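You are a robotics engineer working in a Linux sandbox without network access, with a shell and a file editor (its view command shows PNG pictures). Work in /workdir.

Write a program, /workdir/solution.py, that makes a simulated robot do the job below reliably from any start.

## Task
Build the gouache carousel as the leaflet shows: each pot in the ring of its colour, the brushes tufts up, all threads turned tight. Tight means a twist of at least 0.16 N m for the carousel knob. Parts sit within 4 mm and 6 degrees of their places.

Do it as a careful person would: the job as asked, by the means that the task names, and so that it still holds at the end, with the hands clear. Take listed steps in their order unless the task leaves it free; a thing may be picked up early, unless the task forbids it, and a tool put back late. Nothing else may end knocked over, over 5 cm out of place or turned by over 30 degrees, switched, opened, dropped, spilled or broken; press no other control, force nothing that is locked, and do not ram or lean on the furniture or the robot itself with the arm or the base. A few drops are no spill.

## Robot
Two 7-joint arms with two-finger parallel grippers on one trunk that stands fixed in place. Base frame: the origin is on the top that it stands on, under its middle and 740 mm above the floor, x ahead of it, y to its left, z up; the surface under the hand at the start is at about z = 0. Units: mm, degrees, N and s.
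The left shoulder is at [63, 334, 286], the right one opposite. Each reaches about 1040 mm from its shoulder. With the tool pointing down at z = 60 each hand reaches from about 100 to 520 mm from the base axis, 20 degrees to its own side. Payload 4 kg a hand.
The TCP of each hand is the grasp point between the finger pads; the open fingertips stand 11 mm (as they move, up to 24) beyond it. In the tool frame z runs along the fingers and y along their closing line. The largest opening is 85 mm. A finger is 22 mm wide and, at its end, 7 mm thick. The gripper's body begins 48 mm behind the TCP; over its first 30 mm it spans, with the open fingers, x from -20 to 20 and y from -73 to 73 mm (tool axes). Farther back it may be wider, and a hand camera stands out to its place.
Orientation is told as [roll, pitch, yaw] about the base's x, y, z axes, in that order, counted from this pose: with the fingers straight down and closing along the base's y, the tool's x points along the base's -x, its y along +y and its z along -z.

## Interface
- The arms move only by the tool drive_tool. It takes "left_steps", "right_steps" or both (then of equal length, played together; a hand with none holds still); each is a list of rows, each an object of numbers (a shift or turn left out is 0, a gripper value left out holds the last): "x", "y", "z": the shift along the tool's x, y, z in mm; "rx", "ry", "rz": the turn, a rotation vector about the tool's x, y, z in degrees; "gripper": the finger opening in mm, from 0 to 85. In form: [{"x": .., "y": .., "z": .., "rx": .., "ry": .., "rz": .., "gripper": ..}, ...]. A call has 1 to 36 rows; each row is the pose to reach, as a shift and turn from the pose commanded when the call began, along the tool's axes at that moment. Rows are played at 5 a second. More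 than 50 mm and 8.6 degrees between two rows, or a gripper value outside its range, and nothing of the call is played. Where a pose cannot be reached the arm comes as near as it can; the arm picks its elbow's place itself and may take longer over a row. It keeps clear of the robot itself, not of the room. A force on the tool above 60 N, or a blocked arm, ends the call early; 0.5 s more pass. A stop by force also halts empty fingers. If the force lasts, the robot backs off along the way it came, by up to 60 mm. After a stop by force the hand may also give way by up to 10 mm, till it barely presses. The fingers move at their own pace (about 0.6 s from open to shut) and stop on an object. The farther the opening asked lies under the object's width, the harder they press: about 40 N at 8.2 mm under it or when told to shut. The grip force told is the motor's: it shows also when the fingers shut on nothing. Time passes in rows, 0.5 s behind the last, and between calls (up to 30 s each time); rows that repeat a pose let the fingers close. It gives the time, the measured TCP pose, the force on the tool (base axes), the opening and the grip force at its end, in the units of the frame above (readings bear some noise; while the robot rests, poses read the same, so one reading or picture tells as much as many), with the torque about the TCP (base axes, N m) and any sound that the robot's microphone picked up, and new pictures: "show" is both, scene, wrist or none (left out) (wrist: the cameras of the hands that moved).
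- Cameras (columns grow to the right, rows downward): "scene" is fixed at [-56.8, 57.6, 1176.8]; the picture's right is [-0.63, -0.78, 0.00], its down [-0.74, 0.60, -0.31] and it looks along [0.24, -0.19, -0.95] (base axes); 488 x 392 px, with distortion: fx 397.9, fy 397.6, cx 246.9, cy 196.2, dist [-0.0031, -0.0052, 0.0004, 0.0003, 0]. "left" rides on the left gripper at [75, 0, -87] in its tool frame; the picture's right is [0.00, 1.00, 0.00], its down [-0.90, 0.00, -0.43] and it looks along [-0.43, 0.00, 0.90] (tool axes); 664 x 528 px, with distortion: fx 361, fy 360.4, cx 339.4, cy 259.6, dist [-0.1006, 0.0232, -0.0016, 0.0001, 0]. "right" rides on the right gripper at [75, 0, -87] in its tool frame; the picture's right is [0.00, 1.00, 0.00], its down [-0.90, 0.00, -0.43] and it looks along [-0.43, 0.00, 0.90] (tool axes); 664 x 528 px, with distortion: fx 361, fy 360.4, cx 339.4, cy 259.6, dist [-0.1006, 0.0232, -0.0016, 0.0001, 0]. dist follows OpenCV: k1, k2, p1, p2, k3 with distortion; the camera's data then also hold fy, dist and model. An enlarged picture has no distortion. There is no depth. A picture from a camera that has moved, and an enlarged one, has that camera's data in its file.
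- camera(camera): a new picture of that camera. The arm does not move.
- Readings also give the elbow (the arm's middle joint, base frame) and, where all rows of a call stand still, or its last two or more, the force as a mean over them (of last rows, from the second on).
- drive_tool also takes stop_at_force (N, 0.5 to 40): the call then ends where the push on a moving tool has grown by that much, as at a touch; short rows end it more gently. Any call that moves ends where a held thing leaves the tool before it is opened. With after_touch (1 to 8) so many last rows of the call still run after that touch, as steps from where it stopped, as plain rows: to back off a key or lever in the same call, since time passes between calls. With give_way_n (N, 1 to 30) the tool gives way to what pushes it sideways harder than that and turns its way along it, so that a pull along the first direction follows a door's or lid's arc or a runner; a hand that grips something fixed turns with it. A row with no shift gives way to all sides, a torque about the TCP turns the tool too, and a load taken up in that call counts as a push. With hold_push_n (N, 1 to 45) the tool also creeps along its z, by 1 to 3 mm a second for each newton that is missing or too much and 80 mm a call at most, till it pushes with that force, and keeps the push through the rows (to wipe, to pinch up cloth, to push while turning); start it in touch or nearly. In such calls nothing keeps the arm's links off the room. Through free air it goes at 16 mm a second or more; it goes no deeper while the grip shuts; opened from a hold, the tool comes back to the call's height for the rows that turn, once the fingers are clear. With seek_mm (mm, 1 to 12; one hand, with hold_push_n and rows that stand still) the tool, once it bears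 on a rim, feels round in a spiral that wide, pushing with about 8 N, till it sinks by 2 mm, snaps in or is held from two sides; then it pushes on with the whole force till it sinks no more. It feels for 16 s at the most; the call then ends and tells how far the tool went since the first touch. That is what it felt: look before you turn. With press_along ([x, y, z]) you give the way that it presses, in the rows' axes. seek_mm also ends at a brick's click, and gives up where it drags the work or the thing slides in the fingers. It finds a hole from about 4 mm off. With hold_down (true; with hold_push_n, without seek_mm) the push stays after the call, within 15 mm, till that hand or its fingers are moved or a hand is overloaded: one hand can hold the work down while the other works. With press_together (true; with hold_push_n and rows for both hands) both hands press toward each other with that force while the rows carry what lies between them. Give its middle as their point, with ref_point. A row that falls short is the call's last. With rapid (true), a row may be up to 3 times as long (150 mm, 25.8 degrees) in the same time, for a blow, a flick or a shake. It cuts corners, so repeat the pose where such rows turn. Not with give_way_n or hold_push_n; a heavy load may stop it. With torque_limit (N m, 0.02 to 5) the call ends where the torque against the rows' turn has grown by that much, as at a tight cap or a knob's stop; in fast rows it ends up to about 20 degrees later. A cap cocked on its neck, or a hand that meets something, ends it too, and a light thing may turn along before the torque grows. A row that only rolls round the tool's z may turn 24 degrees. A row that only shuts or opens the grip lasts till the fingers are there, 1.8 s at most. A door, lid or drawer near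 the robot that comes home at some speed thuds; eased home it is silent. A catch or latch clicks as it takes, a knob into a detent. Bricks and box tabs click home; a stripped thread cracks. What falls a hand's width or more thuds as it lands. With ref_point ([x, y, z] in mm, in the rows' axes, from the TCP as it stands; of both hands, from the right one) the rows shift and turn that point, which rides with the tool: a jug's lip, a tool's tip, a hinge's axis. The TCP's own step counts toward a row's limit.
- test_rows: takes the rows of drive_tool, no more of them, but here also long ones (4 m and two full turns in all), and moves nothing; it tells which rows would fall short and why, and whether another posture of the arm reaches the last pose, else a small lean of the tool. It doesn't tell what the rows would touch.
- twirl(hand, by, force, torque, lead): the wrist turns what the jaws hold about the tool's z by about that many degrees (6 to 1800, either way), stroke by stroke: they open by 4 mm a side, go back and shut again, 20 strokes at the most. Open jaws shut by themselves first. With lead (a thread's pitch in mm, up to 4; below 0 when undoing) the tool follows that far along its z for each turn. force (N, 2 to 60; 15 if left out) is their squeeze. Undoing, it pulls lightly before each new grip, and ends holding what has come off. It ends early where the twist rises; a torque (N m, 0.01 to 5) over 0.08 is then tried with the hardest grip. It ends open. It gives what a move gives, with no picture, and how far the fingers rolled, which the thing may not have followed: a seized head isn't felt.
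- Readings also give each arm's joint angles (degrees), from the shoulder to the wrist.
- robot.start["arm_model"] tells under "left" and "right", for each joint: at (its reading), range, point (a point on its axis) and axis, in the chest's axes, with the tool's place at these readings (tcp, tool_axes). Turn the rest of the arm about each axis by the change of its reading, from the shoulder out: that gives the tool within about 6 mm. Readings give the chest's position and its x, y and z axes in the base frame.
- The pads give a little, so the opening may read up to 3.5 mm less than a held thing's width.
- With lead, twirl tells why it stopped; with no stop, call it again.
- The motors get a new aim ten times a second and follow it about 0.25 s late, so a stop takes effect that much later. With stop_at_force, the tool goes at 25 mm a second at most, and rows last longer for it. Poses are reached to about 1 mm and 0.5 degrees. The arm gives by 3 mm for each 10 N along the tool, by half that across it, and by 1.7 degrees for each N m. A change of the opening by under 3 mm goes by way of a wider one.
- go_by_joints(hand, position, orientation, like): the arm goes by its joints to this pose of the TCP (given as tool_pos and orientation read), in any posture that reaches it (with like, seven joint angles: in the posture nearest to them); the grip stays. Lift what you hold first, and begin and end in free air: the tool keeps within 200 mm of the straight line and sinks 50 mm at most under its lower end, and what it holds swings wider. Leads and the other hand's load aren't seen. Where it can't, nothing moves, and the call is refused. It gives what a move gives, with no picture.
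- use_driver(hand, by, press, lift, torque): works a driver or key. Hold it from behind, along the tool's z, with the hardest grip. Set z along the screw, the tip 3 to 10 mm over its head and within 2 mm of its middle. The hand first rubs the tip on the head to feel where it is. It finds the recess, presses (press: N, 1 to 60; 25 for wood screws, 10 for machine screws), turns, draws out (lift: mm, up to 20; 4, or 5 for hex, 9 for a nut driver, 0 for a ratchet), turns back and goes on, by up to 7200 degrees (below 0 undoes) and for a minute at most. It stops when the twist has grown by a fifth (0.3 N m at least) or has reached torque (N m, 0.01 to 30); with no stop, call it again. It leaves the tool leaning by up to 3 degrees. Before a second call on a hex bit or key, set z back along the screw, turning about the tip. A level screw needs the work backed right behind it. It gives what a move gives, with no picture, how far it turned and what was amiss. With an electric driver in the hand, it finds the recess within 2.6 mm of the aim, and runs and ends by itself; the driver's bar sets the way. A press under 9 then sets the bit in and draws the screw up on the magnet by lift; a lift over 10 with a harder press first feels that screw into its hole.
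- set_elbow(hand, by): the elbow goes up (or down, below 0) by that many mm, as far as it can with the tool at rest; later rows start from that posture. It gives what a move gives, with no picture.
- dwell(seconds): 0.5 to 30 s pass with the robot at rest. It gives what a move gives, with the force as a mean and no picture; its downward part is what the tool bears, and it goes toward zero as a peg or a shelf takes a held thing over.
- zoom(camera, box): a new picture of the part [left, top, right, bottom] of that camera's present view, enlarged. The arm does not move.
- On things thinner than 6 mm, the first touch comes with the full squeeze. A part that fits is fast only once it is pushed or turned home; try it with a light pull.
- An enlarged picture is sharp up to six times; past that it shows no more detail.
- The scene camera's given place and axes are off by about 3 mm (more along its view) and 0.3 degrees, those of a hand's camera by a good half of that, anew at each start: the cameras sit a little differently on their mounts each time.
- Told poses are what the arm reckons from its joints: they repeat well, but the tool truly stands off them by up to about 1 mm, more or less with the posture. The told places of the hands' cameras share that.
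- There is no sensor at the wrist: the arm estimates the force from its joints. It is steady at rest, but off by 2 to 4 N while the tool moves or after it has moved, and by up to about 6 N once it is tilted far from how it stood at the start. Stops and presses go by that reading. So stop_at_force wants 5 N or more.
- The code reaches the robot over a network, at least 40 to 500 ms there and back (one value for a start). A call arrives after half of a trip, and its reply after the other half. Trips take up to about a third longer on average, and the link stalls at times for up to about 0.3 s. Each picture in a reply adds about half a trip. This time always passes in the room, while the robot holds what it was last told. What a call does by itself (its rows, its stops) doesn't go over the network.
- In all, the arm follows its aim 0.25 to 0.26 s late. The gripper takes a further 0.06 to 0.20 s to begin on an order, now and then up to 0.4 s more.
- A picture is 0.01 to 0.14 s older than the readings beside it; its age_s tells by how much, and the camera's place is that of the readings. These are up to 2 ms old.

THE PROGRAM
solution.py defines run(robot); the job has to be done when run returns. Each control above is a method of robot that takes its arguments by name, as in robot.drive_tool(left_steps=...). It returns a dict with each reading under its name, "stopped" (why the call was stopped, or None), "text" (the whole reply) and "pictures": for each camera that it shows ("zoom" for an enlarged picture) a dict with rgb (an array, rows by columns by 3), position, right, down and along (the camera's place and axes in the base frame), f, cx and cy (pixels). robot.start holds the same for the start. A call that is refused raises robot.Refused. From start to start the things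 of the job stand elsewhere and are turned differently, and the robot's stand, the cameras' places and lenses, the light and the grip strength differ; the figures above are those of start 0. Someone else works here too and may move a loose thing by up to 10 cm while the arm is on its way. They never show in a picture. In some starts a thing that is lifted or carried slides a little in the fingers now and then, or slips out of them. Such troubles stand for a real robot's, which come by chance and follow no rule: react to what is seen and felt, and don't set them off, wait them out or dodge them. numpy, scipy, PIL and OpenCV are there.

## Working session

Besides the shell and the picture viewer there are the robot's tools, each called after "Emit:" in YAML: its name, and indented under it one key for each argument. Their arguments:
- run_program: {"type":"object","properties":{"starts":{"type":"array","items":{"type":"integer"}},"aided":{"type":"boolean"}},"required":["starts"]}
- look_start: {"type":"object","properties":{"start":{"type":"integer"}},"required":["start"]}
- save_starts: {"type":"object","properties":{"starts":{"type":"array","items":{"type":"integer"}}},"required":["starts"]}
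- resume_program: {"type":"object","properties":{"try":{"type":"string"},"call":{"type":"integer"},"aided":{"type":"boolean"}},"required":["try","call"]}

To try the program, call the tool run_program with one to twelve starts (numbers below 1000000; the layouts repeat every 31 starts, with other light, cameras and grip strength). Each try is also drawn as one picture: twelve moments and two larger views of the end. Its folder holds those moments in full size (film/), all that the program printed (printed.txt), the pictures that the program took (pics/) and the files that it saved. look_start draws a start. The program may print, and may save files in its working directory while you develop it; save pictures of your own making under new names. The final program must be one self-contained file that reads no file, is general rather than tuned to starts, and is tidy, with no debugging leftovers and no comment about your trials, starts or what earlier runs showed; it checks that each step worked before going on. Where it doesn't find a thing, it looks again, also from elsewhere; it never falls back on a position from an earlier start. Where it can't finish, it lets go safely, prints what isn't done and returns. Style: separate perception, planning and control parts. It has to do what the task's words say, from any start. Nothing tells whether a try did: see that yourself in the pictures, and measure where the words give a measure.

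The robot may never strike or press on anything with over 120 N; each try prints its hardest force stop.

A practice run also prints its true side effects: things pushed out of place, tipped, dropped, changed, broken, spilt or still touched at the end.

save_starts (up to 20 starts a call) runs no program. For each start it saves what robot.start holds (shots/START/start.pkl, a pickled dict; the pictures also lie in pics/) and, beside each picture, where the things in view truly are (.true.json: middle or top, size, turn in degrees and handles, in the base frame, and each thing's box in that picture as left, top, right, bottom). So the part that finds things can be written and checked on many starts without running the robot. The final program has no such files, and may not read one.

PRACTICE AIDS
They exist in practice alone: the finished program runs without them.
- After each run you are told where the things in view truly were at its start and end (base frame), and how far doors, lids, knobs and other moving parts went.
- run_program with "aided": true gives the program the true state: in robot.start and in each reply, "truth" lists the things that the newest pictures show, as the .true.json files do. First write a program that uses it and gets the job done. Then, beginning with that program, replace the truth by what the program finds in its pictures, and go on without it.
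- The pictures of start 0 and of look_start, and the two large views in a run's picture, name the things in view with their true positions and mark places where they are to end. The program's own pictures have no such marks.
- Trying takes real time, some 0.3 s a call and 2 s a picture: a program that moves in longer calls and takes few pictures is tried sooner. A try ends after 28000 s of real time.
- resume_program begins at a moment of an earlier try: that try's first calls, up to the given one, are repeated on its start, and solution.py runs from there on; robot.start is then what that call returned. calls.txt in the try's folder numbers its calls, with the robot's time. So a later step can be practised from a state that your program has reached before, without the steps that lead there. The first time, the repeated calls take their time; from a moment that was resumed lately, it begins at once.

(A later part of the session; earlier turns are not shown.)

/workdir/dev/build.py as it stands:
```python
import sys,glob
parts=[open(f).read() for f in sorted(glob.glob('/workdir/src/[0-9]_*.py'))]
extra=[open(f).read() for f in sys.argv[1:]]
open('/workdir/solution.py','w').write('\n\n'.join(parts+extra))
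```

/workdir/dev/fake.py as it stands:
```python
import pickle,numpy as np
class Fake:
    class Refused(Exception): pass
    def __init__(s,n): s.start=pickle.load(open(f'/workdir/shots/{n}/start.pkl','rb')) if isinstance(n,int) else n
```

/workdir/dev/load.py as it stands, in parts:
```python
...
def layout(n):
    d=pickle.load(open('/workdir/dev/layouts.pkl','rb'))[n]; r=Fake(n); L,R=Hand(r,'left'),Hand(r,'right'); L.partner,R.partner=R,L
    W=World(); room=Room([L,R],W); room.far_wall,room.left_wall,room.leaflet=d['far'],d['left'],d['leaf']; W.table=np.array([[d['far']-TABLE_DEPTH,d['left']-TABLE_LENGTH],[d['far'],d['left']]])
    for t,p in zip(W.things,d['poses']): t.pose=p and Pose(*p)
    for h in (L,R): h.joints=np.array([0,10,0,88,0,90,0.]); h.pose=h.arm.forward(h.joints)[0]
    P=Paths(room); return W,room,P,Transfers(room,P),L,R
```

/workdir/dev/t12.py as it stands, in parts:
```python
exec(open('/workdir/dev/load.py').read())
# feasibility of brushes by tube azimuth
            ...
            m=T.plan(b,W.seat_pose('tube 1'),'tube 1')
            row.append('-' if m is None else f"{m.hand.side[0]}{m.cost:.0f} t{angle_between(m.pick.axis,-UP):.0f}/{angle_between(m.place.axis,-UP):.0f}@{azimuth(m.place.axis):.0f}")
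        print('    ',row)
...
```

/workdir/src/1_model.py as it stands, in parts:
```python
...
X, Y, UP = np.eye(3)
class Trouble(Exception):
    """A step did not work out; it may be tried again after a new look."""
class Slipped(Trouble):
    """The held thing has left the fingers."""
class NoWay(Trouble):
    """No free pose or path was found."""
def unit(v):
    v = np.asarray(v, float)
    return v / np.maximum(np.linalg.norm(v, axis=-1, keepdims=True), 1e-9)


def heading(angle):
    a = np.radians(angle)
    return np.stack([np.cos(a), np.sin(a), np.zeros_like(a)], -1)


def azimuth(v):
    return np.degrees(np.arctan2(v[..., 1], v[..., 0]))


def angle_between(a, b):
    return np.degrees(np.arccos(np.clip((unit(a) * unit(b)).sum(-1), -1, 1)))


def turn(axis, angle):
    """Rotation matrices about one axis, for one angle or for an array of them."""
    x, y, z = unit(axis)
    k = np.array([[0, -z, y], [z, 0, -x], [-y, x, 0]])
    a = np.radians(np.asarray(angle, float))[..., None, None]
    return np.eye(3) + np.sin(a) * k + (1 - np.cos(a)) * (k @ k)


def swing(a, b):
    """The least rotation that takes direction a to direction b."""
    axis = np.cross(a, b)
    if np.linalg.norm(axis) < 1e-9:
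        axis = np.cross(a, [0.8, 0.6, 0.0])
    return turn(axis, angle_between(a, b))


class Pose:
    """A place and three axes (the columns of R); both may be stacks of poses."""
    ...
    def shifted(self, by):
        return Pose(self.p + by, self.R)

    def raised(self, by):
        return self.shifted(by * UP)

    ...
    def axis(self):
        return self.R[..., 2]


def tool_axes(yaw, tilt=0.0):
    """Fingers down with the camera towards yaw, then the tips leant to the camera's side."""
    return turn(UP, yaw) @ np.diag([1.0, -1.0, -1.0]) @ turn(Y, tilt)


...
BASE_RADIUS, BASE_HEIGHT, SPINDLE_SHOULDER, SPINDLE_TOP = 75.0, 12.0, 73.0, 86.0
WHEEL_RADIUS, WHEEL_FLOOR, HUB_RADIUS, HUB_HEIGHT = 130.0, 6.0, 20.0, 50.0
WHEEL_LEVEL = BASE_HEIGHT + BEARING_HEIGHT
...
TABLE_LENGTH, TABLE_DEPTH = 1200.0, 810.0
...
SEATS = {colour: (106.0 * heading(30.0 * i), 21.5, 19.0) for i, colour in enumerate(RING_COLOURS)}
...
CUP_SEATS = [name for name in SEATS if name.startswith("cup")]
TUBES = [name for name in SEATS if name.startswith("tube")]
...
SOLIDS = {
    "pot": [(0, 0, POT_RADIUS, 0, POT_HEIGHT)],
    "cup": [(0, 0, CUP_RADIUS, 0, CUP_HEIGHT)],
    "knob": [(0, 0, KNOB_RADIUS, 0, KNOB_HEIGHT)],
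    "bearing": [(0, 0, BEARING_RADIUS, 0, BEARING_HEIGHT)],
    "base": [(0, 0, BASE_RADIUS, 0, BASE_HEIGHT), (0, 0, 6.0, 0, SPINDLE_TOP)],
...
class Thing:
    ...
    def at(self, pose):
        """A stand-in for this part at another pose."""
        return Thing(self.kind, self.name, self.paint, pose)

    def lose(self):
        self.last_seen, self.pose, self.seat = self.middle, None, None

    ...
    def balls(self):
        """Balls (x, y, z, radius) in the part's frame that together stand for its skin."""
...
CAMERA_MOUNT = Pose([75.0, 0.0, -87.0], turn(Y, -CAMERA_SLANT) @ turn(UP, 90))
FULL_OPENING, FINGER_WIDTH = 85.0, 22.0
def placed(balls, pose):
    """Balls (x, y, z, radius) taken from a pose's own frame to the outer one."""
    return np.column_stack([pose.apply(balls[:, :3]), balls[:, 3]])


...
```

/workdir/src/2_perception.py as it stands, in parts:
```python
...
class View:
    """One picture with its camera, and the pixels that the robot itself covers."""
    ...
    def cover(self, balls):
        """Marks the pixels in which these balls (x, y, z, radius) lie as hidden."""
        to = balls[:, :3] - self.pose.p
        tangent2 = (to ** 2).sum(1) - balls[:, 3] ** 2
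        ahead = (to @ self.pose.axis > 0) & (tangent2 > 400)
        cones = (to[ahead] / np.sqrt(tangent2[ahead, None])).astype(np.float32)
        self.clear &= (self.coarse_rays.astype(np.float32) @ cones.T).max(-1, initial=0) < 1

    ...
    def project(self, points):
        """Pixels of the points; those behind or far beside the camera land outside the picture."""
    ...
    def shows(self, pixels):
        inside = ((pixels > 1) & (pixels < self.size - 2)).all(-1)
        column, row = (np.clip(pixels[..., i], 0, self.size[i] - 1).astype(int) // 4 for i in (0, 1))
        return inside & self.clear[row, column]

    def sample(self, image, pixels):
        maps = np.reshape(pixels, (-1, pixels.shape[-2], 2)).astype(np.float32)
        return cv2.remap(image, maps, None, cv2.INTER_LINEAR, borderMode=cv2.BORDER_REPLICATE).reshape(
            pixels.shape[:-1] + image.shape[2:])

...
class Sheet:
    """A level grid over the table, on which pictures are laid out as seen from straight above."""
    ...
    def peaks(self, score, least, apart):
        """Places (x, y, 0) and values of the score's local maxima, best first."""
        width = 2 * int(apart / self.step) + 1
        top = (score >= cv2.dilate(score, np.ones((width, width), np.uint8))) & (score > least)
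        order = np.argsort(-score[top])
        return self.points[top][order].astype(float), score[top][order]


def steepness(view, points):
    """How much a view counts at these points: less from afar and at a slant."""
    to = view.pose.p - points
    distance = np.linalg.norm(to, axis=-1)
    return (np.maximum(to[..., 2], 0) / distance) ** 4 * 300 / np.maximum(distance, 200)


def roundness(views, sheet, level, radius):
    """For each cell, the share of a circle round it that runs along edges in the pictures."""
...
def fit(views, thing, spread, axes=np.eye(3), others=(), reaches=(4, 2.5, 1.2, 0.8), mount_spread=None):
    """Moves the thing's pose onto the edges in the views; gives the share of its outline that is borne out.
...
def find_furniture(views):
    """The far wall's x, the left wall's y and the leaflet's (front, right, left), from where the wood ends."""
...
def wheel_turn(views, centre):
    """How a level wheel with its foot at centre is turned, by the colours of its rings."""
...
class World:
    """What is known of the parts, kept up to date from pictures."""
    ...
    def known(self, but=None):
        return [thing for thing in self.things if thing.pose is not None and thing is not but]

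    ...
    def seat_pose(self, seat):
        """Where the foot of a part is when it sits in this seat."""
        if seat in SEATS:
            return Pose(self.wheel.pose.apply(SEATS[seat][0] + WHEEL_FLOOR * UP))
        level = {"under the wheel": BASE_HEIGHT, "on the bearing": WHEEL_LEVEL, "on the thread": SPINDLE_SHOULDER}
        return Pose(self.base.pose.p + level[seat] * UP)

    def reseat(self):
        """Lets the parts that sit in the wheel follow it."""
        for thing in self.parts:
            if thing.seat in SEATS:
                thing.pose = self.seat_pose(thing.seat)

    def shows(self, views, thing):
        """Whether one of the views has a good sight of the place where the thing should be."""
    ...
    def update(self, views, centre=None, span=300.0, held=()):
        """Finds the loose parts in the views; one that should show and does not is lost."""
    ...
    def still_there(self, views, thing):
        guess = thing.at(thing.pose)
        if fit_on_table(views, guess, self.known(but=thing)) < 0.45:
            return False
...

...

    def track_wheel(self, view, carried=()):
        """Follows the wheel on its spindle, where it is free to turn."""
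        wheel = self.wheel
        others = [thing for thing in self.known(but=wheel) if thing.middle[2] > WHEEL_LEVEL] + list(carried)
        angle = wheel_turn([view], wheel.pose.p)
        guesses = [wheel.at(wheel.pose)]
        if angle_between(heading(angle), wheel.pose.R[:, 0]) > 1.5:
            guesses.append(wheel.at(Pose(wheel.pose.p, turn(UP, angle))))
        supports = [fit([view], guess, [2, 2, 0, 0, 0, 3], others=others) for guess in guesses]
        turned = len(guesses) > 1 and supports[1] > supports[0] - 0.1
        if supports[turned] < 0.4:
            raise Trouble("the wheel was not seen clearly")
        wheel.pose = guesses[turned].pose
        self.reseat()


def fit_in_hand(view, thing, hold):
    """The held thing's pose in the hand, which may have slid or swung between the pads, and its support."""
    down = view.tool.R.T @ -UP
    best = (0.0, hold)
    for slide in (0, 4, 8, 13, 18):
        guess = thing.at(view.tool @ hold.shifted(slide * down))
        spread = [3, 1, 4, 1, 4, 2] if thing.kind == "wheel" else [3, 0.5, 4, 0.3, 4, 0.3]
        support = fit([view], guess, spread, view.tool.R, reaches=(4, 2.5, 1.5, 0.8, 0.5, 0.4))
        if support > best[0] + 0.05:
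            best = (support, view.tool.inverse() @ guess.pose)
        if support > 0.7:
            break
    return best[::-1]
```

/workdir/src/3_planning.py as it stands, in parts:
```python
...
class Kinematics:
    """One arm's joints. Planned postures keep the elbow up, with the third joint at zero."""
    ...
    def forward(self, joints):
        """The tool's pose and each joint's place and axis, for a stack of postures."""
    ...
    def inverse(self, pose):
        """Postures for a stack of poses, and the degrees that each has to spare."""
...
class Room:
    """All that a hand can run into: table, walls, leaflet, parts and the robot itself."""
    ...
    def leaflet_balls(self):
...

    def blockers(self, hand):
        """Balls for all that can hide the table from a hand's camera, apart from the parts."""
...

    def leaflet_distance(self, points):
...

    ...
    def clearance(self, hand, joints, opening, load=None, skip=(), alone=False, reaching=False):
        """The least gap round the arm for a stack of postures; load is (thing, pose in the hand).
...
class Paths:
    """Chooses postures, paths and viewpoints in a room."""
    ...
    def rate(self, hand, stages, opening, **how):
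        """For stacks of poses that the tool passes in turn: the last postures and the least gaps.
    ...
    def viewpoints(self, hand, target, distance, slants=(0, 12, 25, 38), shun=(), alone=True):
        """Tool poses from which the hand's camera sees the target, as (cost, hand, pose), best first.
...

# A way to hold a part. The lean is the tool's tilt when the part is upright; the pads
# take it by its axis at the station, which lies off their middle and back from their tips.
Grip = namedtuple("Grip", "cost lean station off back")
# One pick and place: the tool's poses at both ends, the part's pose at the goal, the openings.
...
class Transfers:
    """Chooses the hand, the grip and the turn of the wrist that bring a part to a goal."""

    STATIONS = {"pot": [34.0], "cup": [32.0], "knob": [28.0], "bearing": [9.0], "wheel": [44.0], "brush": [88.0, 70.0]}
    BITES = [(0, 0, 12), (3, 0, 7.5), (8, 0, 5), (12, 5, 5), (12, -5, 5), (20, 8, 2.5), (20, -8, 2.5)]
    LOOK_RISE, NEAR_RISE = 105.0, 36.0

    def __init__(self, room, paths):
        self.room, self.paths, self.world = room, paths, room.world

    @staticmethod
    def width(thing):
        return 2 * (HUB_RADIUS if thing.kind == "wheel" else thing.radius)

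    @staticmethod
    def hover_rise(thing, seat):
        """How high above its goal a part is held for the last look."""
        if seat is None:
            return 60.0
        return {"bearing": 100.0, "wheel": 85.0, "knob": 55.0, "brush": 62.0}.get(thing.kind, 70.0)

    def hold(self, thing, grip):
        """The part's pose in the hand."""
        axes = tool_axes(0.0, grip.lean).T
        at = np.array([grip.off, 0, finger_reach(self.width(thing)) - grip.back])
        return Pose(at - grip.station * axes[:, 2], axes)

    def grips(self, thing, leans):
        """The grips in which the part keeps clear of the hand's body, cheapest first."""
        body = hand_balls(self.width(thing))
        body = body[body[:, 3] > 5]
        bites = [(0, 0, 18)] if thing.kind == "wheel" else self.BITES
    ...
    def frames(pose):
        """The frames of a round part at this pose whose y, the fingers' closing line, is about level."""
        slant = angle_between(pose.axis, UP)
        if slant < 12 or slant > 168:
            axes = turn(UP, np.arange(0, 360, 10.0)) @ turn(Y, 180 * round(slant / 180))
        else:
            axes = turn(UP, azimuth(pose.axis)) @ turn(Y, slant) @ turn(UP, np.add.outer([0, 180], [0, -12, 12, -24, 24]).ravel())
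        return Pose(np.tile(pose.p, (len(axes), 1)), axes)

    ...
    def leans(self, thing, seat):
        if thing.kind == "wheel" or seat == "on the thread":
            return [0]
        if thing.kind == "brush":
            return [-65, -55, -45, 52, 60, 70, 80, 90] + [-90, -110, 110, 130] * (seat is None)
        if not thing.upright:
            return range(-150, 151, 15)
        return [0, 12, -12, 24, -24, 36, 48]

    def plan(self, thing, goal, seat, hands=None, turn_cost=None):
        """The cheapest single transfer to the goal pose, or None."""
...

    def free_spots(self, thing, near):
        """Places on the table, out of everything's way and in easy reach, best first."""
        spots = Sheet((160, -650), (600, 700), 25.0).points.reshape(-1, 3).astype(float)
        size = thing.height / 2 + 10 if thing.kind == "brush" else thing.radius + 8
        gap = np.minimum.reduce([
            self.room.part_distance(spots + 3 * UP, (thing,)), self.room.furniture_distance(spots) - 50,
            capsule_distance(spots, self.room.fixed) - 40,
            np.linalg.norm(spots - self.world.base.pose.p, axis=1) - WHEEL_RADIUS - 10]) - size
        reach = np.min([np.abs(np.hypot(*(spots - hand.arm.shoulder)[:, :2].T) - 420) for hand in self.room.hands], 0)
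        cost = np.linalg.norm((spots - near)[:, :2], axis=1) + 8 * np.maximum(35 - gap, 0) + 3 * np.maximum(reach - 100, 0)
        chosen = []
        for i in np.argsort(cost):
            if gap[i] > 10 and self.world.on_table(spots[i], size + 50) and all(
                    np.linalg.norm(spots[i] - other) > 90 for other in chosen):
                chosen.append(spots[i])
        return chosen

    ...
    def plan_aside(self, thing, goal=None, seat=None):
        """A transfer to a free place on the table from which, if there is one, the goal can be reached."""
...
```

View /workdir/view/x.png

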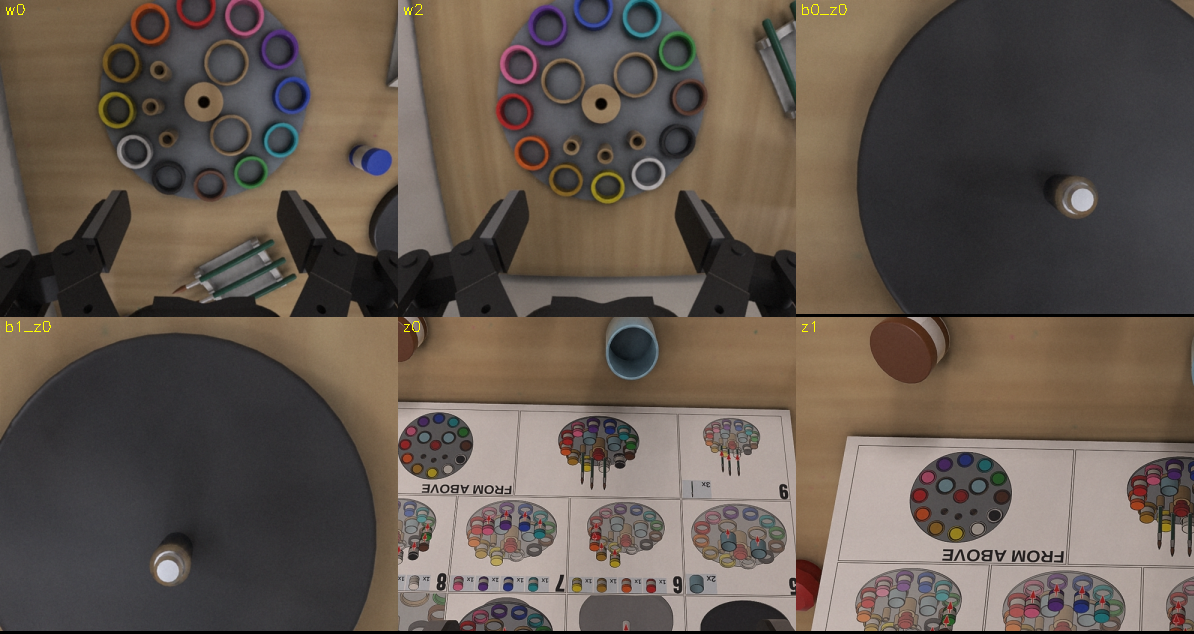

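```bash
cd /workdir && cat > src/4_control.py <<'EOF'
# =============================================================================
# Control
# =============================================================================

REST_AXES = np.diag([-1.0, 1.0, -1.0])


class Hand:
    """One arm with its gripper and camera: its newest readings and its moves."""

    TOUCH = 6.0

    def __init__(self, robot, side):
        self.robot, self.side = robot, side
        self.arm = Kinematics(robot.start, side)
        self.mount = CAMERA_MOUNT
        self.load = None
        self.grip = 0.0
        self.partner = None
        self.read(robot.start)

    def read(self, reply):
        axes = Rotation.from_euler("xyz", reply[f"{self.side}_orientation"], degrees=True).as_matrix()
        self.pose = Pose(reply[f"{self.side}_tool_pos"], axes @ REST_AXES)
        self.joints = np.array(reply[f"{self.side}_joint angles"], float)
        self.opening = float(np.clip(reply[f"{self.side}_grip_width"], 0, FULL_OPENING))
        self.force = np.array(reply[f"{self.side}_force"], float)
        self.torque = np.array(reply[f"{self.side}_ft_torque"], float)

    @property
    def carried(self):
        """The held thing where it is now."""
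        thing, hold = self.load
        return thing.at(self.pose @ hold)

    def call(self, control, **arguments):
        try:
            reply = getattr(self.robot, control)(**arguments)
        except self.robot.Refused as refusal:
            raise NoWay(f"{control} was refused: {refusal}") from refusal
        self.read(reply)
        self.partner.read(reply)
        if self.load is not None and self.opening < self.grip - 3:
            thing = self.load[0]
            thing.last_seen, self.load = self.carried.middle, None
            raise Slipped(f"the {thing.name} slipped out of the fingers")
        return reply

    def drive(self, rows, **options):
        return self.call("drive_tool", **{f"{self.side}_steps": rows}, **options)

    def rows_to(self, pose, step):
        shift = self.pose.R.T @ (pose.p - self.pose.p)
        twist = Rotation.from_matrix(self.pose.R.T @ pose.R).as_rotvec(degrees=True)
        count = max(1, math.ceil(max(np.linalg.norm(shift) / step, np.linalg.norm(twist) / 7)))
        rows = [dict(zip(("x", "y", "z", "rx", "ry", "rz"), (np.r_[shift, twist] * share).tolist()))
                for share in np.linspace(0, 1, min(count, 34) + 1)[1:]]
        return rows + rows[-1:]

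    def move(self, pose, step=25.0):
        """Moves the tool straight through free air."""
        stopped = self.drive(self.rows_to(pose, step))["stopped"]
        if stopped or np.linalg.norm(self.pose.p - pose.p) > 4:
            raise Trouble(f"the {self.side} hand stopped short: {stopped}")

    def feel(self, pose, step=5.0):
        """Moves the tool straight and slowly till it touches something; gives how far short it stopped."""
        way = unit(pose.p - self.pose.p)
        self.drive(self.rows_to(pose, step), stop_at_force=self.TOUCH)
        return (pose.p - self.pose.p) @ way

    def seek(self):
        """Feels for the opening under the held thing, in a spiral."""
        self.drive([{"z": 0.0}] * 2, hold_push_n=8.0, seek_mm=5.0, press_along=(self.pose.R.T @ -UP).tolist())

    def hop(self, joints, pose=None):
        """One straight joint move to the posture, whose tool pose may be given exactly."""
        pose = pose or self.arm.forward(joints)[0]
        angles = Rotation.from_matrix(pose.R @ REST_AXES.T).as_euler("xyz", degrees=True)
        stopped = self.call("go_by_joints", hand=self.side, position=pose.p.tolist(),
                            orientation=angles.tolist(), like=joints.tolist())["stopped"]
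        if stopped:
            raise Trouble(f"the {self.side} arm stopped short: {stopped}")

    def set_opening(self, opening):
        if abs(opening - self.opening) > 0.5:
            self.drive([{"gripper": float(np.clip(opening, 0, FULL_OPENING))}] * 2)

    def take(self, thing, width):
        """Shuts the fingers on a thing of this width, which the hand then holds."""
        self.drive([{"gripper": max(width - 10.0, 0.0)}] * 3)
        if not width - 5 < self.opening < width + 2.5:
            raise Trouble(f"the fingers shut to {self.opening:.0f} mm on the {thing.name}")
        hold = self.pose.inverse() @ thing.pose
        between = hold.p + hold.axis * (-hold.p @ hold.axis)
        self.load, self.grip = (thing, hold.shifted(-between[1] * Y)), self.opening
        thing.lose()

    def let_go(self, opening):
        thing = self.load[0]
        thing.pose, self.load = self.carried.pose, None
        self.set_opening(opening)

    def picture(self):
        return self.drive([{"z": 0.0}], show="wrist")["pictures"][self.side]


class Arms:
    """Takes the hands through the room, each arm keeping out of the other's way."""

    def __init__(self, robot, world):
        self.left, self.right = self.hands = [Hand(robot, side) for side in ("left", "right")]
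        self.left.partner, self.right.partner = self.right, self.left
        self.room = Room(self.hands, world)
        self.paths = Paths(self.room)

    def make_way(self, hand, postures):
        """Moves the other arm aside if it is near any of these postures of the hand's arm."""
        other = hand.partner
        for margin in (60.0, 30.0):
            rests = self.paths.rests(other, postures, margin)
            if rests is None:
                return
            for rest in rests:
                try:
                    route = self.paths.route(other, rest)
                except NoWay:
                    continue
                for posture in route:
                    other.hop(posture)
                return
        raise NoWay(f"the {other.side} arm cannot make way")

    def travel(self, hand, pose, then=()):
        """Takes the tool to the pose, with room to go on to the further poses."""
        goal, spare = hand.arm.inverse(pose)
        if spare < 0:
            raise NoWay(f"the {hand.side} arm does not reach there")
        route = self.paths.route(hand, goal, alone=True)
        self.make_way(hand, [hand.joints, *route, *(hand.arm.inverse(further)[0] for further in then)])
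        for posture in route[:-1]:
            hand.hop(posture)
        hand.hop(goal, pose)

    def look(self, hand):
        picture = hand.picture()
        return View(picture, hand.pose, hand.mount, self.room.blockers(hand))

    def look_at(self, target, distance, shun=()):
        """A view of the target by whichever empty hand gets it best."""
        options = [option for hand in self.hands if hand.load is None
                   for option in self.paths.viewpoints(hand, target, distance, shun=shun)[:3]]
        for _, hand, pose in sorted(options, key=lambda option: option[0]):
            try:
                self.travel(hand, pose)
            except NoWay:
                continue
            return self.look(hand)
        raise NoWay("no camera gets a view of that place")
EOF
cat > src/5_job.py <<'EOF'
# =============================================================================
# The job
# =============================================================================


class Scout:
    """Takes the pictures from which the room and the parts become known."""

    # Side, then bearing and reach from that shoulder, height, tilt, and whether a picture is taken.
    SURVEY = [("left", 5, 340, 350, -8, True), ("left", 5, 390, 370, 25, True),
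              ("right", -50, 330, 350, -8, True), ("right", 0, 340, 350, -8, True), ("right", 0, 390, 370, 25, True),
              ("right", 40, 470, 370, 22, True), ("right", 55, 360, 350, -12, True), ("right", -20, 330, 350, 0, False),
              ("left", -50, 370, 350, -10, True), ("left", -35, 470, 370, 22, True)]

    def __init__(self, arms, world):
        self.arms, self.world, self.room = arms, world, arms.room
        self.first_views = []

    def survey(self):
        """Looks over the whole table from high up, and finds the furniture and the parts."""
        for hand in self.arms.hands:
            hand.move(hand.pose.raised(max(0.0, 350 - hand.pose.p[2])))
        for side, bearing, reach, level, tilt, pictured in self.SURVEY:
            hand = getattr(self.arms, side)
            place = hand.arm.shoulder * [1, 1, 0] + reach * heading(bearing) + level * UP
            self.arms.travel(hand, Pose(place, tool_axes(bearing, tilt)))
            if pictured:
                self.first_views.append(self.arms.look(hand))
        room = self.room
        room.far_wall, room.left_wall, room.leaflet = find_furniture(self.first_views)
        corner = np.array([room.far_wall, room.left_wall])
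        self.world.table = np.array([corner - [TABLE_DEPTH, TABLE_LENGTH], corner])
        for view in self.first_views:
            view.cover(room.leaflet_balls())
        self.world.update(self.first_views)

    def search(self, thing):
        """Looks at the places where a thing may be, likeliest first, until it is found."""
        if thing.pose is not None:
            return
        sheet = Sheet(*self.world.table, 25.0)
        places = sheet.points + 20 * UP
        chance = np.where(self.room.leaflet_distance(places) > 0, 1.0, 0.0)
        if thing.last_seen is None:
            for view in self.first_views:
                chance *= 1 - 0.97 * view.covers(places)
        else:
            chance *= 0.01 + np.exp(-np.linalg.norm((places - thing.last_seen)[..., :2], axis=-1) / 80)
        eyes = []
        for _ in range(20):
            target = places[np.unravel_index(cv2.GaussianBlur(chance, (0, 0), 1.5).argmax(), chance.shape)]
            try:
                view = self.arms.look_at(target, 300.0, shun=eyes)
            except NoWay:
                chance *= np.where(np.linalg.norm(places - target, axis=-1) < 90, 0.05, 1.0)
                continue
            self.world.update([view], target)
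            if thing.pose is not None:
                return
            eyes.append(view.pose.p)
            chance *= 1 - 0.8 * view.covers(places)
        raise Trouble(f"the {thing.name} was not found")

    def calibrate(self, hand):
        """Finds how the camera sits on the hand, from views of the base at two heights and two turns."""
        base = self.world.base
        views = []
        for pose in self.arms.paths.calibration_poses(hand, base.pose.p):
            self.arms.travel(hand, pose)
            views.append(self.arms.look(hand))
        guess = base.at(base.pose)
        support = fit(views, guess, [6, 6, 0, 0, 0, 0], others=self.world.known(but=base),
                      reaches=(6, 4, 2.5, 1.2, 0.8, 0.6), mount_spread=[1.5, 1.5, 3, 0.25, 0.25, 0.25])
        if support < 0.4:
            base.lose()
            raise Trouble("the base was not seen clearly")
        base.pose, hand.mount = guess.pose, views[0].tool.inverse() @ views[0].pose
        self.world.update(views, base.pose.p)


class Builder:
    """Builds the carousel, part by part."""

    ATTEMPTS = 8

    def __init__(self, robot):
        self.world = World()
        self.arms = Arms(robot, self.world)
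        self.room = self.arms.room
        self.scout = Scout(self.arms, self.world)
        self.transfers = Transfers(self.room, self.arms.paths)

    def build(self):
        world = self.world
        self.scout.survey()
        for hand in self.arms.hands:
            self.persist(self.prepare, hand)
        for thing in world.parts:
            self.scout.search(thing)
        self.persist(self.install, [world.bearing], ["under the wheel"])
        self.persist(self.mount_wheel)
        self.persist(self.install, [world.knob], ["on the thread"])
        for _ in world.cups:
            self.persist(self.install, world.cups, CUP_SEATS)
        for pot in world.pots:
            self.persist(self.install, [pot], [pot.paint])
        for tube in (TUBES[1], TUBES[0], TUBES[2]):
            self.persist(self.install, world.brushes, [tube])

    def persist(self, step, *arguments):
        """Tries a step until it tells that it is done."""
        for _ in range(self.ATTEMPTS):
            try:
                if step(*arguments):
                    return
            except Trouble as trouble:
                print(f"Trouble: {trouble}")
                self.recover()
        raise Trouble("a step failed again and again")

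    def prepare(self, hand):
        self.scout.search(self.world.base)
        self.scout.calibrate(hand)
        return True

    def recover(self):
        """Gets both hands empty and up."""
        for hand in self.arms.hands:
            if hand.load is None and hand.opening < FULL_OPENING - 1 and hand.grip:
                hand.set_opening(hand.opening + 13)
            if self.room.clearance(hand, hand.joints[None], hand.opening, hand.load)[0] < 20:
                hand.move(hand.pose.raised(60.0))
            if hand.load is not None:
                raise RuntimeError("recover with load")

    def mount_wheel(self):
        world = self.world
        for thing in self.transfers.under_wheel():
            self.carry(self.transfers.plan_aside(thing))
            return False
        return self.install([world.wheel], ["on the bearing"])

    def install(self, things, seats):
        """Brings one of the things to one of the seats, or a step nearer; tells whether it is in."""
        things = [thing for thing in things if thing.seat is None]
        seats = [seat for seat in seats if all(part.seat != seat for part in self.world.parts)]
        for thing in things:
            self.scout.search(thing)
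        transfer = self.transfers.choose(things, seats)
        self.carry(transfer)
        return transfer.seat is not None

    def carry(self, transfer):
        print(f"The {transfer.hand.side} hand takes the {transfer.thing.name} to: {transfer.seat or 'a free place'}")
        self.pick(transfer)
        self.place(transfer)

    def pick(self, transfer):
        hand, thing, pick = transfer.hand, transfer.thing, transfer.pick
        rises = (Transfers.LOOK_RISE, Transfers.NEAR_RISE)
        hand.set_opening(transfer.opening)
        self.arms.travel(hand, pick.raised(rises[0]), then=[pick])
        for rise in rises:
            if rise != rises[0]:
                hand.move(pick.raised(rise))
            before = thing.pose
            self.world.refine(self.arms.look(hand), thing, whole=rise == rises[0])
            pick = self.transfers.follow(transfer, pick, before)
        if hand.feel(pick) > 2.5:
            raise Trouble(f"the fingers met something on their way to the {thing.name}")
        hand.take(thing, self.transfers.width(thing))
        hand.move(hand.pose.raised(Transfers.NEAR_RISE), step=12.0)
        self.measure_hold(hand, self.arms.look(hand))
        hand.move(pick.raised(Transfers.LOOK_RISE))

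    def measure_hold(self, hand, view):
        thing, hold = hand.load
        hold, support = fit_in_hand(view, thing, hold)
        if support < 0.3:
            raise Trouble(f"the {thing.name} was not seen clearly in the hand")
        hand.load = (thing, hold)

    def place(self, transfer):
        hand, thing, seat = transfer.hand, transfer.thing, transfer.seat
        hover, mouth = Transfers.hover_rise(thing, seat), Transfers.mouth(thing, seat)
        tool, release = self.transfers.placement(hand, transfer.goal, seat, transfer.place)
        self.arms.travel(hand, tool.raised(hover), then=[tool])
        for rise in (mouth + 12, mouth + 3):
            view = self.arms.look(hand)
            self.measure_hold(hand, view)
            goal = transfer.goal
            if seat is not None:
                if thing.kind != "wheel":
                    self.world.track(view, [hand.carried])
                goal = self.transfers.goal(thing, seat)
            tool, release = self.transfers.placement(hand, goal, seat, tool)
            hand.move(tool.raised(rise), step=15.0)
        short = hand.feel(tool, step=2.0)
        if thing.kind == "knob" and seat is not None:
            return self.screw(hand, tool)
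        if short > 2.5:
            raise Trouble(f"the {thing.name} stopped {short:.0f} mm short of its place")
        hand.let_go(release)
        thing.seat, thing.pose = seat, goal if thing.kind != "wheel" else thing.pose
        if seat is not None and thing.kind == "bearing":
            thing.pose = self.world.seat_pose(seat)
        if thing.kind == "brush" and seat is not None:
            hand.move(hand.pose.shifted(-45 * hand.pose.axis), step=15.0)
        else:
            hand.move(hand.pose.raised(hover), step=15.0)
        if seat is not None:
            view = self.arms.look(hand)
            self.world.track(view)
            self.world.check_seated(view, thing)

    def screw(self, hand, tool):
        knob = hand.load[0]
        hand.load = None
        for _ in range(4):
            reply = hand.call("twirl", hand=hand.side, by=1800.0, force=20.0, torque=0.24, lead=1.25)
            print(reply["text"])
            if reply["stopped"] or hand.pose.p[2] < tool.p[2] - 2:
                break
        knob.seat, knob.pose = "on the thread", self.world.seat_pose("on the thread")
        hand.move(hand.pose.raised(55.0))
        view = self.arms.look(hand)
        self.world.track(view)
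        self.world.check_seated(view, knob)


def run(robot):
    builder = Builder(robot)
    try:
        builder.build()
    except Trouble as trouble:
        print(f"Not done: {trouble}")
EOF
python3 - <<'EOF'
import re
p='/workdir/src/2_perception.py'; s=open(p).read()
s=s.replace('''    def sample(self, image, pixels):''','''    def covers(self, points):
        """How well the picture shows each of the points, from 0 to 1."""
        return self.shows(self.project(points)) * np.clip(steepness(self, points) / 0.25, 0, 1)

    def sample(self, image, pixels):''')
a=s.index('    def track_wheel(self'); b=s.index('def fit_in_hand')
s=s[:a]+'''    def refine(self, view, thing, whole):
        """Pins down a thing that a hand is about to take; whole, all round it is looked over too."""
        if whole or not self.still_there([view], thing):
            if thing not in self.update([view], thing.middle, 160.0):
                if thing.pose is not None:
                    thing.lose()
                raise Trouble(f"the {thing.name} is not where it was")

    def track(self, view, carried=()):
        """Follows the carousel: its base or, once that is on, its wheel, which is free to turn."""
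        body, level = (self.wheel, WHEEL_LEVEL) if self.wheel.seat is not None else (self.base, 0.0)
        others = self.known(but=body) + list(carried)

        def places():
            yield body.pose.p * [1, 1, 0]
            sheet = Sheet(body.pose.p[:2] - 280, body.pose.p[:2] + 280, 2.0)
            yield from sheet.peaks(roundness([view], sheet, level + SOLIDS[body.kind][0][4], body.radius), 0.3, 60)[0][:2]

        for place in places():
            angles = [azimuth(body.pose.R[:, 0])]
            if body is self.wheel:
                angles.append(wheel_turn([view], place + level * UP))
                if angle_between(*heading(np.array(angles))) > 8:
                    del angles[0]
            for angle in angles:
                guess = body.at(Pose(place + level * UP, turn(UP, angle)))
                spread = [3, 3, 0.7, 0.3, 0.3, 3] if body is self.wheel else [3, 3, 0.5, 0, 0, 0]
                if fit([view], guess, spread, others=others, reaches=(4, 2.5, 1.2, 0.8, 0.5)) > 0.4:
                    self.base.pose = Pose(guess.pose.p - level * UP)
                    body.pose = guess.pose
                    self.reseat()
                    return
        raise Trouble("the carousel was not seen clearly")

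    def check_seated(self, view, thing):
        """Whether the view shows a built-in part where it belongs."""
        guess = thing.at(thing.pose)
        support = fit([view], guess, [1.5, 1.5, 3, 2, 2, 0], others=self.known(but=thing), reaches=(3, 2, 1.2, 0.8))
        print("   seated", thing.name, round(support, 2), (guess.pose.p - thing.pose.p).round(1), angle_between(guess.pose.axis, UP).round(1))
        return support > 0.35 and np.linalg.norm(guess.pose.p - thing.pose.p) < 3


'''+s[b:]
s=s.replace('''        """Lets the parts that sit in the wheel follow it."""
        for thing in self.parts:
            if thing.seat in SEATS:''','''        """Lets the parts that are built in follow the base and the wheel."""
        for thing in self.parts:
            if thing.seat is not None and thing is not self.wheel:''')
open(p,'w').write(s)

p='/workdir/src/3_planning.py'; s=open(p).read()
s=s.replace('''            axes = turn(UP, np.arange(0, 360, 10.0)) @ turn(Y, 180 * round(slant / 180))''','''            axes = turn(UP, azimuth(pose.R[:, 1]) - 90 + np.arange(0, 360, 10.0)) @ turn(Y, 180 * round(slant / 180))''')
s=s.replace('''

# A way to hold a part.''','''
    def calibration_poses(self, hand, centre):
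        """Poses over the centre at two heights, with the hand turned one way and the other way round."""
        yaws = np.arange(0, 360, 15.0)
        high, low = (Pose(np.tile(centre + level * UP, (len(yaws), 1)), tool_axes(yaws)) for level in (290.0, 135.0))
        joints, gap = self.rate(hand, [high, low], hand.opening, alone=True)
        half = len(yaws) // 2
        roll = np.abs(joints[:, 6])
        cost = np.where(np.minimum(gap, np.roll(gap, half)) > self.TRAVEL_GAP,
                        np.maximum(roll, np.roll(roll, half)) + 0.2 * np.abs(joints[:, 6] - hand.joints[6]), np.inf)
        if not np.isfinite(cost.min()):
            raise NoWay(f"the {hand.side} hand does not get over the base")
        first = cost.argmin()
        second = (first + half) % len(yaws)
        return [high[first], low[first], low[second], high[second]]


# A way to hold a part.''')
s=s.replace('''    def hold(self, thing, grip):''','''    @staticmethod
    def mouth(thing, seat):
        """How high above its goal a part can first touch its seat."""
        if seat is None:
            return 6.0
        if seat in SEATS:
            return SEATS[seat][2] - WHEEL_FLOOR
        return SPINDLE_TOP - {"bearing": BASE_HEIGHT + 8, "wheel": WHEEL_LEVEL, "knob": SPINDLE_SHOULDER}[thing.kind]

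    def goal(self, thing, seat):
        """Where a part is let go; the bearing ring slides the last bit, since the spindle would meet the palm."""
        return self.world.seat_pose(seat).raised(8.0 if thing.kind == "bearing" else 0.0)

    def hold(self, thing, grip):''')
s=s.replace('''    def free_spots(self''','''    def choose(self, things, seats):
        """The best transfer of one of the things to one of the seats, or else one that prepares for it."""
        options = []
        for thing, seat in itertools.product(things, seats):
            yaw = azimuth(thing.pose.R[:, 0])
            turn_cost = (lambda by: 0.15 * angle_between(heading(yaw + by), X)) if thing.kind == "wheel" else None
            options.append(self.plan(thing, self.goal(thing, seat), seat, turn_cost=turn_cost))
        options = [option for option in options if option is not None]
        if options:
            return min(options, key=lambda option: option.cost)
        return self.plan_aside(things[0], self.goal(things[0], seats[0]), seats[0])

    def follow(self, transfer, pick, before):
        """The pick pose after a new look at the thing, which was thought to be at the pose before."""
        hand, thing = transfer.hand, transfer.thing
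        moved = Pose(thing.pose.p, swing(before.axis, thing.pose.axis)) @ Pose(-before.p) @ pick
        if np.linalg.norm(moved.p - pick.p) > 15 or angle_between(before.axis, thing.pose.axis) > 8:
            raise Trouble(f"the {thing.name} has moved")
        stages = [moved.raised(rise)[None] for rise in (self.NEAR_RISE, 0)]
        if self.paths.rate(hand, stages, transfer.opening, skip=(thing,), alone=True, reaching=True)[1][0] < 0.3:
            raise Trouble(f"there is no room for the fingers round the {thing.name}")
        return moved

    def placement(self, hand, goal, seat, near):
        """The tool's pose, like the one given, that brings the held thing to the goal, and the opening to let go."""
        thing, hold = hand.load
        now = near @ hold
        hover = self.hover_rise(thing, seat)
        tools, costs, releases = self.reaches(hand, thing, Pose(goal.p, swing(now.axis, goal.axis) @ now.R),
                                              hold, (0, hover / 2, hover), False)
        if not len(costs):
            raise NoWay(f"there is no room to put the {thing.name} down")
        turns = Rotation.from_matrix(tools.R @ near.R.T).magnitude()
        best = (costs + np.minimum(np.degrees(turns), 10 + 0.2 * np.degrees(turns))).argmin()
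        return tools[best], releases[best]

    def under_wheel(self):
        """The things that stand where the wheel is to go."""
        world = self.world
        return [thing for thing in world.known(but=world.wheel)
                if thing.seat is None and thing not in (world.base, world.rack)
                and (np.linalg.norm(placed(thing.balls(), thing.pose)[:, :2] - world.base.pose.p[:2], axis=1)
                     - thing.balls()[:, 3]).min() < WHEEL_RADIUS + 6]

    def free_spots(self''')
open(p,'w').write(s)
EOF
cat > dev/log.py <<'EOF'
# ---- dev logging ----
import pickle,time,traceback
np.set_printoptions(precision=2,suppress=True,linewidth=170)
_LOG=open('log.txt','w',buffering=1); _S={'n':0,'t':0,'truth':None,'cpu':time.process_time()}
_print=print
def dbg(*a): _print(f"[{_S['n']} {_S['t']:.0f}s]",*a,file=_LOG)
def print(*a):
    dbg('##',*a)
    if not str(a[0]).startswith(('   ','The ')): _print(f"[{_S['n']}]",*a)
class _Robot:
    def __init__(s,r): s._r=r; s.start=r.start; s.Refused=r.Refused
    def __getattr__(s,name):
        f=getattr(s._r,name)
        def g(**k):
            cpu=time.process_time()-_S['cpu']; _S['n']+=1
            try: r=f(**k)
            except s.Refused as e: dbg(name,'REFUSED',e); raise
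            _S['cpu']=time.process_time(); _S['t']=r.get('t',_S['t'])
            if r.get('truth'): _S['truth']=r['truth']
            side=k.get('hand') or ('left' if 'left_steps' in k else 'right')
            a={x:(f"{len(v)}x"+str({i:round(j,1) for i,j in v[-1].items() if abs(j)>0.05}) if x.endswith('steps') else v) for x,v in k.items() if x not in('position','orientation','like','hand')}
            if f'{side}_tool_pos' in r: dbg(name[:5],side[0],*[f"{x}={v}" if not x.endswith('steps') else v for x,v in a.items()],'->',r[f'{side}_tool_pos'],'F',r[f'{side}_force'],'w',r[f'{side}_grip_width'],r[f'{side}_grip_force'],r['stopped'] or '',f'cpu{cpu:.1f}' if cpu>1 else '',{x:v for x,v in r.items() if 'sound' in x or 'heard' in x} or '')
            if r.get('stopped') or name=='twirl' or 'seek_mm' in k: dbg('TEXT',' | '.join(l for l in r['text'].split('\n') if not l.startswith(('left_','right_','chest','t:'))))
            return r
        return g
_look=Arms.look
def _look2(s,hand):
    pic=hand.picture(); B=s.room.blockers(hand); W=s.room.world
    pp=lambda P: P and (P.p,P.R)
    pickle.dump(dict(pic={**pic,'rgb':cv2.imencode('.png',np.asarray(pic['rgb']))[1]},side=hand.side,tool=pp(hand.pose),mount=pp(hand.mount),blockers=B.astype(np.float32),
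        things=[(pp(t.pose),t.seat,t.last_seen) for t in W.things],table=W.table,room=(s.room.far_wall,s.room.left_wall,s.room.leaflet),
        hands=[(h.joints,pp(h.pose),h.opening,pp(h.mount),h.load and (W.things.index(h.load[0]),pp(h.load[1]))) for h in s.hands],truth=_S['truth'],arm={k:v for k,v in hand.robot.start.items() if k not in('pictures','truth')}),open(f"look{_S['n']:04d}.pkl",'wb'))
    return View(pic,hand.pose,hand.mount,B)
Arms.look=_look2
def _wrap(obj,name,fmt):
    f=getattr(obj,name) if not isinstance(obj,dict) else obj[name]
    def g(*a,**k):
        r=f(*a,**k)
        try: dbg('  ',name,fmt(r,*a,**k))
        except Exception as e: dbg('fmt',name,repr(e))
        return r
    if isinstance(obj,dict): obj[name]=g
    else: setattr(obj,name,g)
_rv=lambda R: Rotation.from_matrix(R).as_rotvec(degrees=True)
_wrap(globals(),'fit_in_hand',lambda r,v,t,h,*a,**k: f"sup {r[1]:.2f} d {r[0].p-h.p} rot {_rv(r[0].R@h.R.T)} hold {r[0].p}")
_wrap(World,'track',lambda r,W,v,*a: f"base {W.base.pose.p} "+(f"wheel yaw {azimuth(W.wheel.pose.R[:,0]):.2f} axis {np.degrees(W.wheel.pose.axis[:2])}" if W.wheel.seat else ''))
_wrap(World,'refine',lambda r,W,v,t,**k: f"{t.pose.p} truth {[x['centre'] for x in _S['truth'] or [] if np.linalg.norm(x['centre']-t.middle)<20]} mid {t.middle}")
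_wrap(Scout,'calibrate',lambda r,s,h: f"{h.side} {(CAMERA_MOUNT.inverse()@h.mount).p} {_rv((CAMERA_MOUNT.inverse()@h.mount).R)} base {s.world.base.pose.p}")
_wrap(Transfers,'choose',lambda r,*a: f"cost {r.cost:.0f} lean {angle_between(r.pick.axis,-UP):.0f}/{angle_between(r.place.axis,-UP):.0f} opening {r.opening}")
_run=run
def run(robot):
    try: _run(_Robot(robot))
    except Exception: dbg(traceback.format_exc()); _print(traceback.format_exc()[-900:])
    _print('calls',_S['n'],'t',_S['t'],'cpu',round(time.process_time()))
EOF
cat > dev/t13.py <<'EOF'
exec(open('/workdir/dev/load.py').read())
# dry run of the planner over whole jobs
import itertools
def tele(h,q,pose=None): h.joints=np.array(q); h.pose=pose or h.arm.forward(q)[0]; stat['hops']+=1
Hand.hop=tele
for n in map(int,sys.argv[1:]):
    W,room,P,T,L,R=layout(n); t0=time.time(); stat={'hops':0}
    A=Arms.__new__(Arms); A.hands=[L,R]; A.room=room; A.paths=P; row=[]
    def go(h,p): tele(h,h.arm.inverse(p)[0],p)
    def carry(m):
        h,t=m.hand,m.thing; h.opening=m.opening
        A.travel(h,m.pick.raised(105),then=[m.pick]); pk=T.follow(m,m.pick,t.pose)
        h.load=(t,m.pick.inverse()@t.pose); t.lose(); h.opening=T.width(t)
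        tool,rel=T.placement(h,m.goal,m.seat,m.place); A.travel(h,tool.raised(T.hover_rise(t,m.seat)),then=[tool])
        t.pose=tool@h.load[1]; h.load=None; t.seat=m.seat; h.opening=rel
        if t.kind=='brush' and m.seat: go(h,tool.shifted(-45*tool.axis))
        W.reseat()
        row.append(f"{t.paint[:3]}{'' if m.seat else '*'}:{h.side[0]}{m.cost:.0f}"+(f"/{angle_between(m.place.axis,-UP):.0f}" if angle_between(m.place.axis,-UP)>1 else ''))
    def install(ts,ss):
        while True:
            m=T.choose([t for t in ts if t.seat is None],[s for s in ss if all(p.seat!=s for p in W.parts)]); carry(m)
            if m.seat: return
    try:
        for h in (L,R):
            for p in P.calibration_poses(h,W.base.pose.p): A.travel(h,p)
        install([W.bearing],['under the wheel'])
        for t in T.under_wheel(): carry(T.plan_aside(t))
        install([W.wheel],['on the bearing']); row.append(f"yaw{azimuth(W.wheel.pose.R[:,0]):.0f}"); install([W.knob],['on the thread'])
        for c in W.cups: install(W.cups,CUP_SEATS)
        for p in W.pots:
            if p.pose is not None: install([p],[p.paint])
        for k in (1,0,2): install(W.brushes,[TUBES[k]])
    except Trouble as e: row.append('FAIL '+repr(e))
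    print(n,' '.join(row),stat,round(time.time()-t0),'s',flush=True)
EOF
(OMP_NUM_THREADS=1 timeout 500 python3 dev/t13.py 1 3 4 7 10 > /tmp/a.txt 2>&1 &  OMP_NUM_THREADS=1 timeout 500 python3 dev/t13.py 12 15 18 21 26 29 > /tmp/b.txt 2>&1; wait); cat /tmp/a.txt /tmp/b.txt
```

```text
1 bea:l23 ora*:r2 ros*:r2 whe:l8 yaw0 kno:l7 cup:l7 cup:r13 sca:r7 ora:r6 gol:l8 lem:l15/12 tur:r7 cob:r15/12 vio:r25/24 ros:r7 whi:l10 bla:l12 umb:l6 gre:r27/24 bru:r32/60 bru:r39/60 bru:r33/60 {'hops': 86} 12 s
3 bea:l23 tur*:l5 cob*:l3 umb*:l1 gre*:r10/12 whe:l11 yaw-0 kno:r4 cup:r11 cup:r15/12 sca:r24/24 ora:r9 gol:r17/12 lem:r8 tur:l10 cob:l6 vio:r24/24 FAIL NoWay('there is no way to move the rose pot') {'hops': 58} 10 s
4 bea:r26 whe:l19 yaw0 kno:r5 cup:r6 cup:l9 sca:l7 ora:l6 gol:l8 lem:l9 tur:l30/24 cob:l6 vio:l6 ros:l13 whi:r8 bla:r13 umb:r6 gre:r7 bru:l34/60 bru:l33/60 bru:l41/60 {'hops': 77} 8 s
7 bea:r35/12 sca*:r1 cob*:r4 whi*:r2 umb*:l2 whe:l20 yaw-0 kno:r4 cup:l7 cup:r8 sca:r6 ora:r7 gol:l17 lem:l9 tur:l17/12 cob:l8 vio:l6 ros:r12 whi:r6 bla:l21 umb:l7 gre:r8 bru:l34/60 bru:l32/60 bru:l46/52 {'hops': 88} 9 s
10 bea:l24/12 cup*:r5 cob*:l2 umb*:l3 whe:l14 yaw-0 kno:l4 cup:l5 cup:l12 sca:l8 ora:r9 gol:l8 lem:l7 tur:r8 cob:r7 vio:r44/24 ros:l16 whi:r16/12 bla:l10 umb:l6 gre:r9 bru:l48/65 bru:l51/65 FAIL NoWay('the left arm cannot make way') {'hops': 88} 11 s
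12 bea:l24/12 whe:l16 yaw0 kno:r5 cup:l6 cup:r12 sca:l28/12 ora:l10 gol:l31/24 lem:r8 tur:r7 cob:r7 vio:r7 ros:l15 whi:r15/12 bla:r8 umb:l9 gre:l11 bru:l49/65 bru:l49/60 bru:l50/65 {'hops': 76} 13 s
15 bea:l22 lem*:l2 whe:l7 yaw0 kno:r12 cup:r5 cup:r14 sca:l7 ora:l6 gol:r9 lem:l9 cob:r7 vio:l9 ros:r12 whi:l8 bla:r9 umb:r7 gre:l18/12 bru:l36/60 bru:l32/60 bru:l46/52 {'hops': 79} 8 s
18 bea:l26/12 cup*:l2 bla*:r6 FAIL NoWay('there is no room to put the brush down') {'hops': 20} 1 s
21 FAIL NoWay('the left arm cannot make way') {'hops': 11} 1 s
26 bea:r35/12 kno*:r4 cup*:r3 lem*:r1 vio*:l2 whe:l5 yaw0 kno:l3 cup:l5 cup:r8 sca:r6 ora:r7 gol:r8 lem:r9 tur:r9 cob:r7 vio:l7 ros:l11 whi:r7 FAIL NoWay('the left arm cannot make way') {'hops': 61} 4 s
29 bea:l23 gol*:l3 ros*:l1 whe:l21 yaw0 kno:l7 cup:l6 cup:r13 sca:r7 ora:r6 gol:l9 lem:l9 tur:l8 cob:l6 vio:l5 ros:l10 whi:l16/12 FAIL NoWay('the left arm cannot make way') {'hops': 57} 5 s
```

```bash
cd /workdir && python3 dev/build.py dev/log.py && python3 -c "import ast;ast.parse(open('solution.py').read())"
```

```text
(no output)
```

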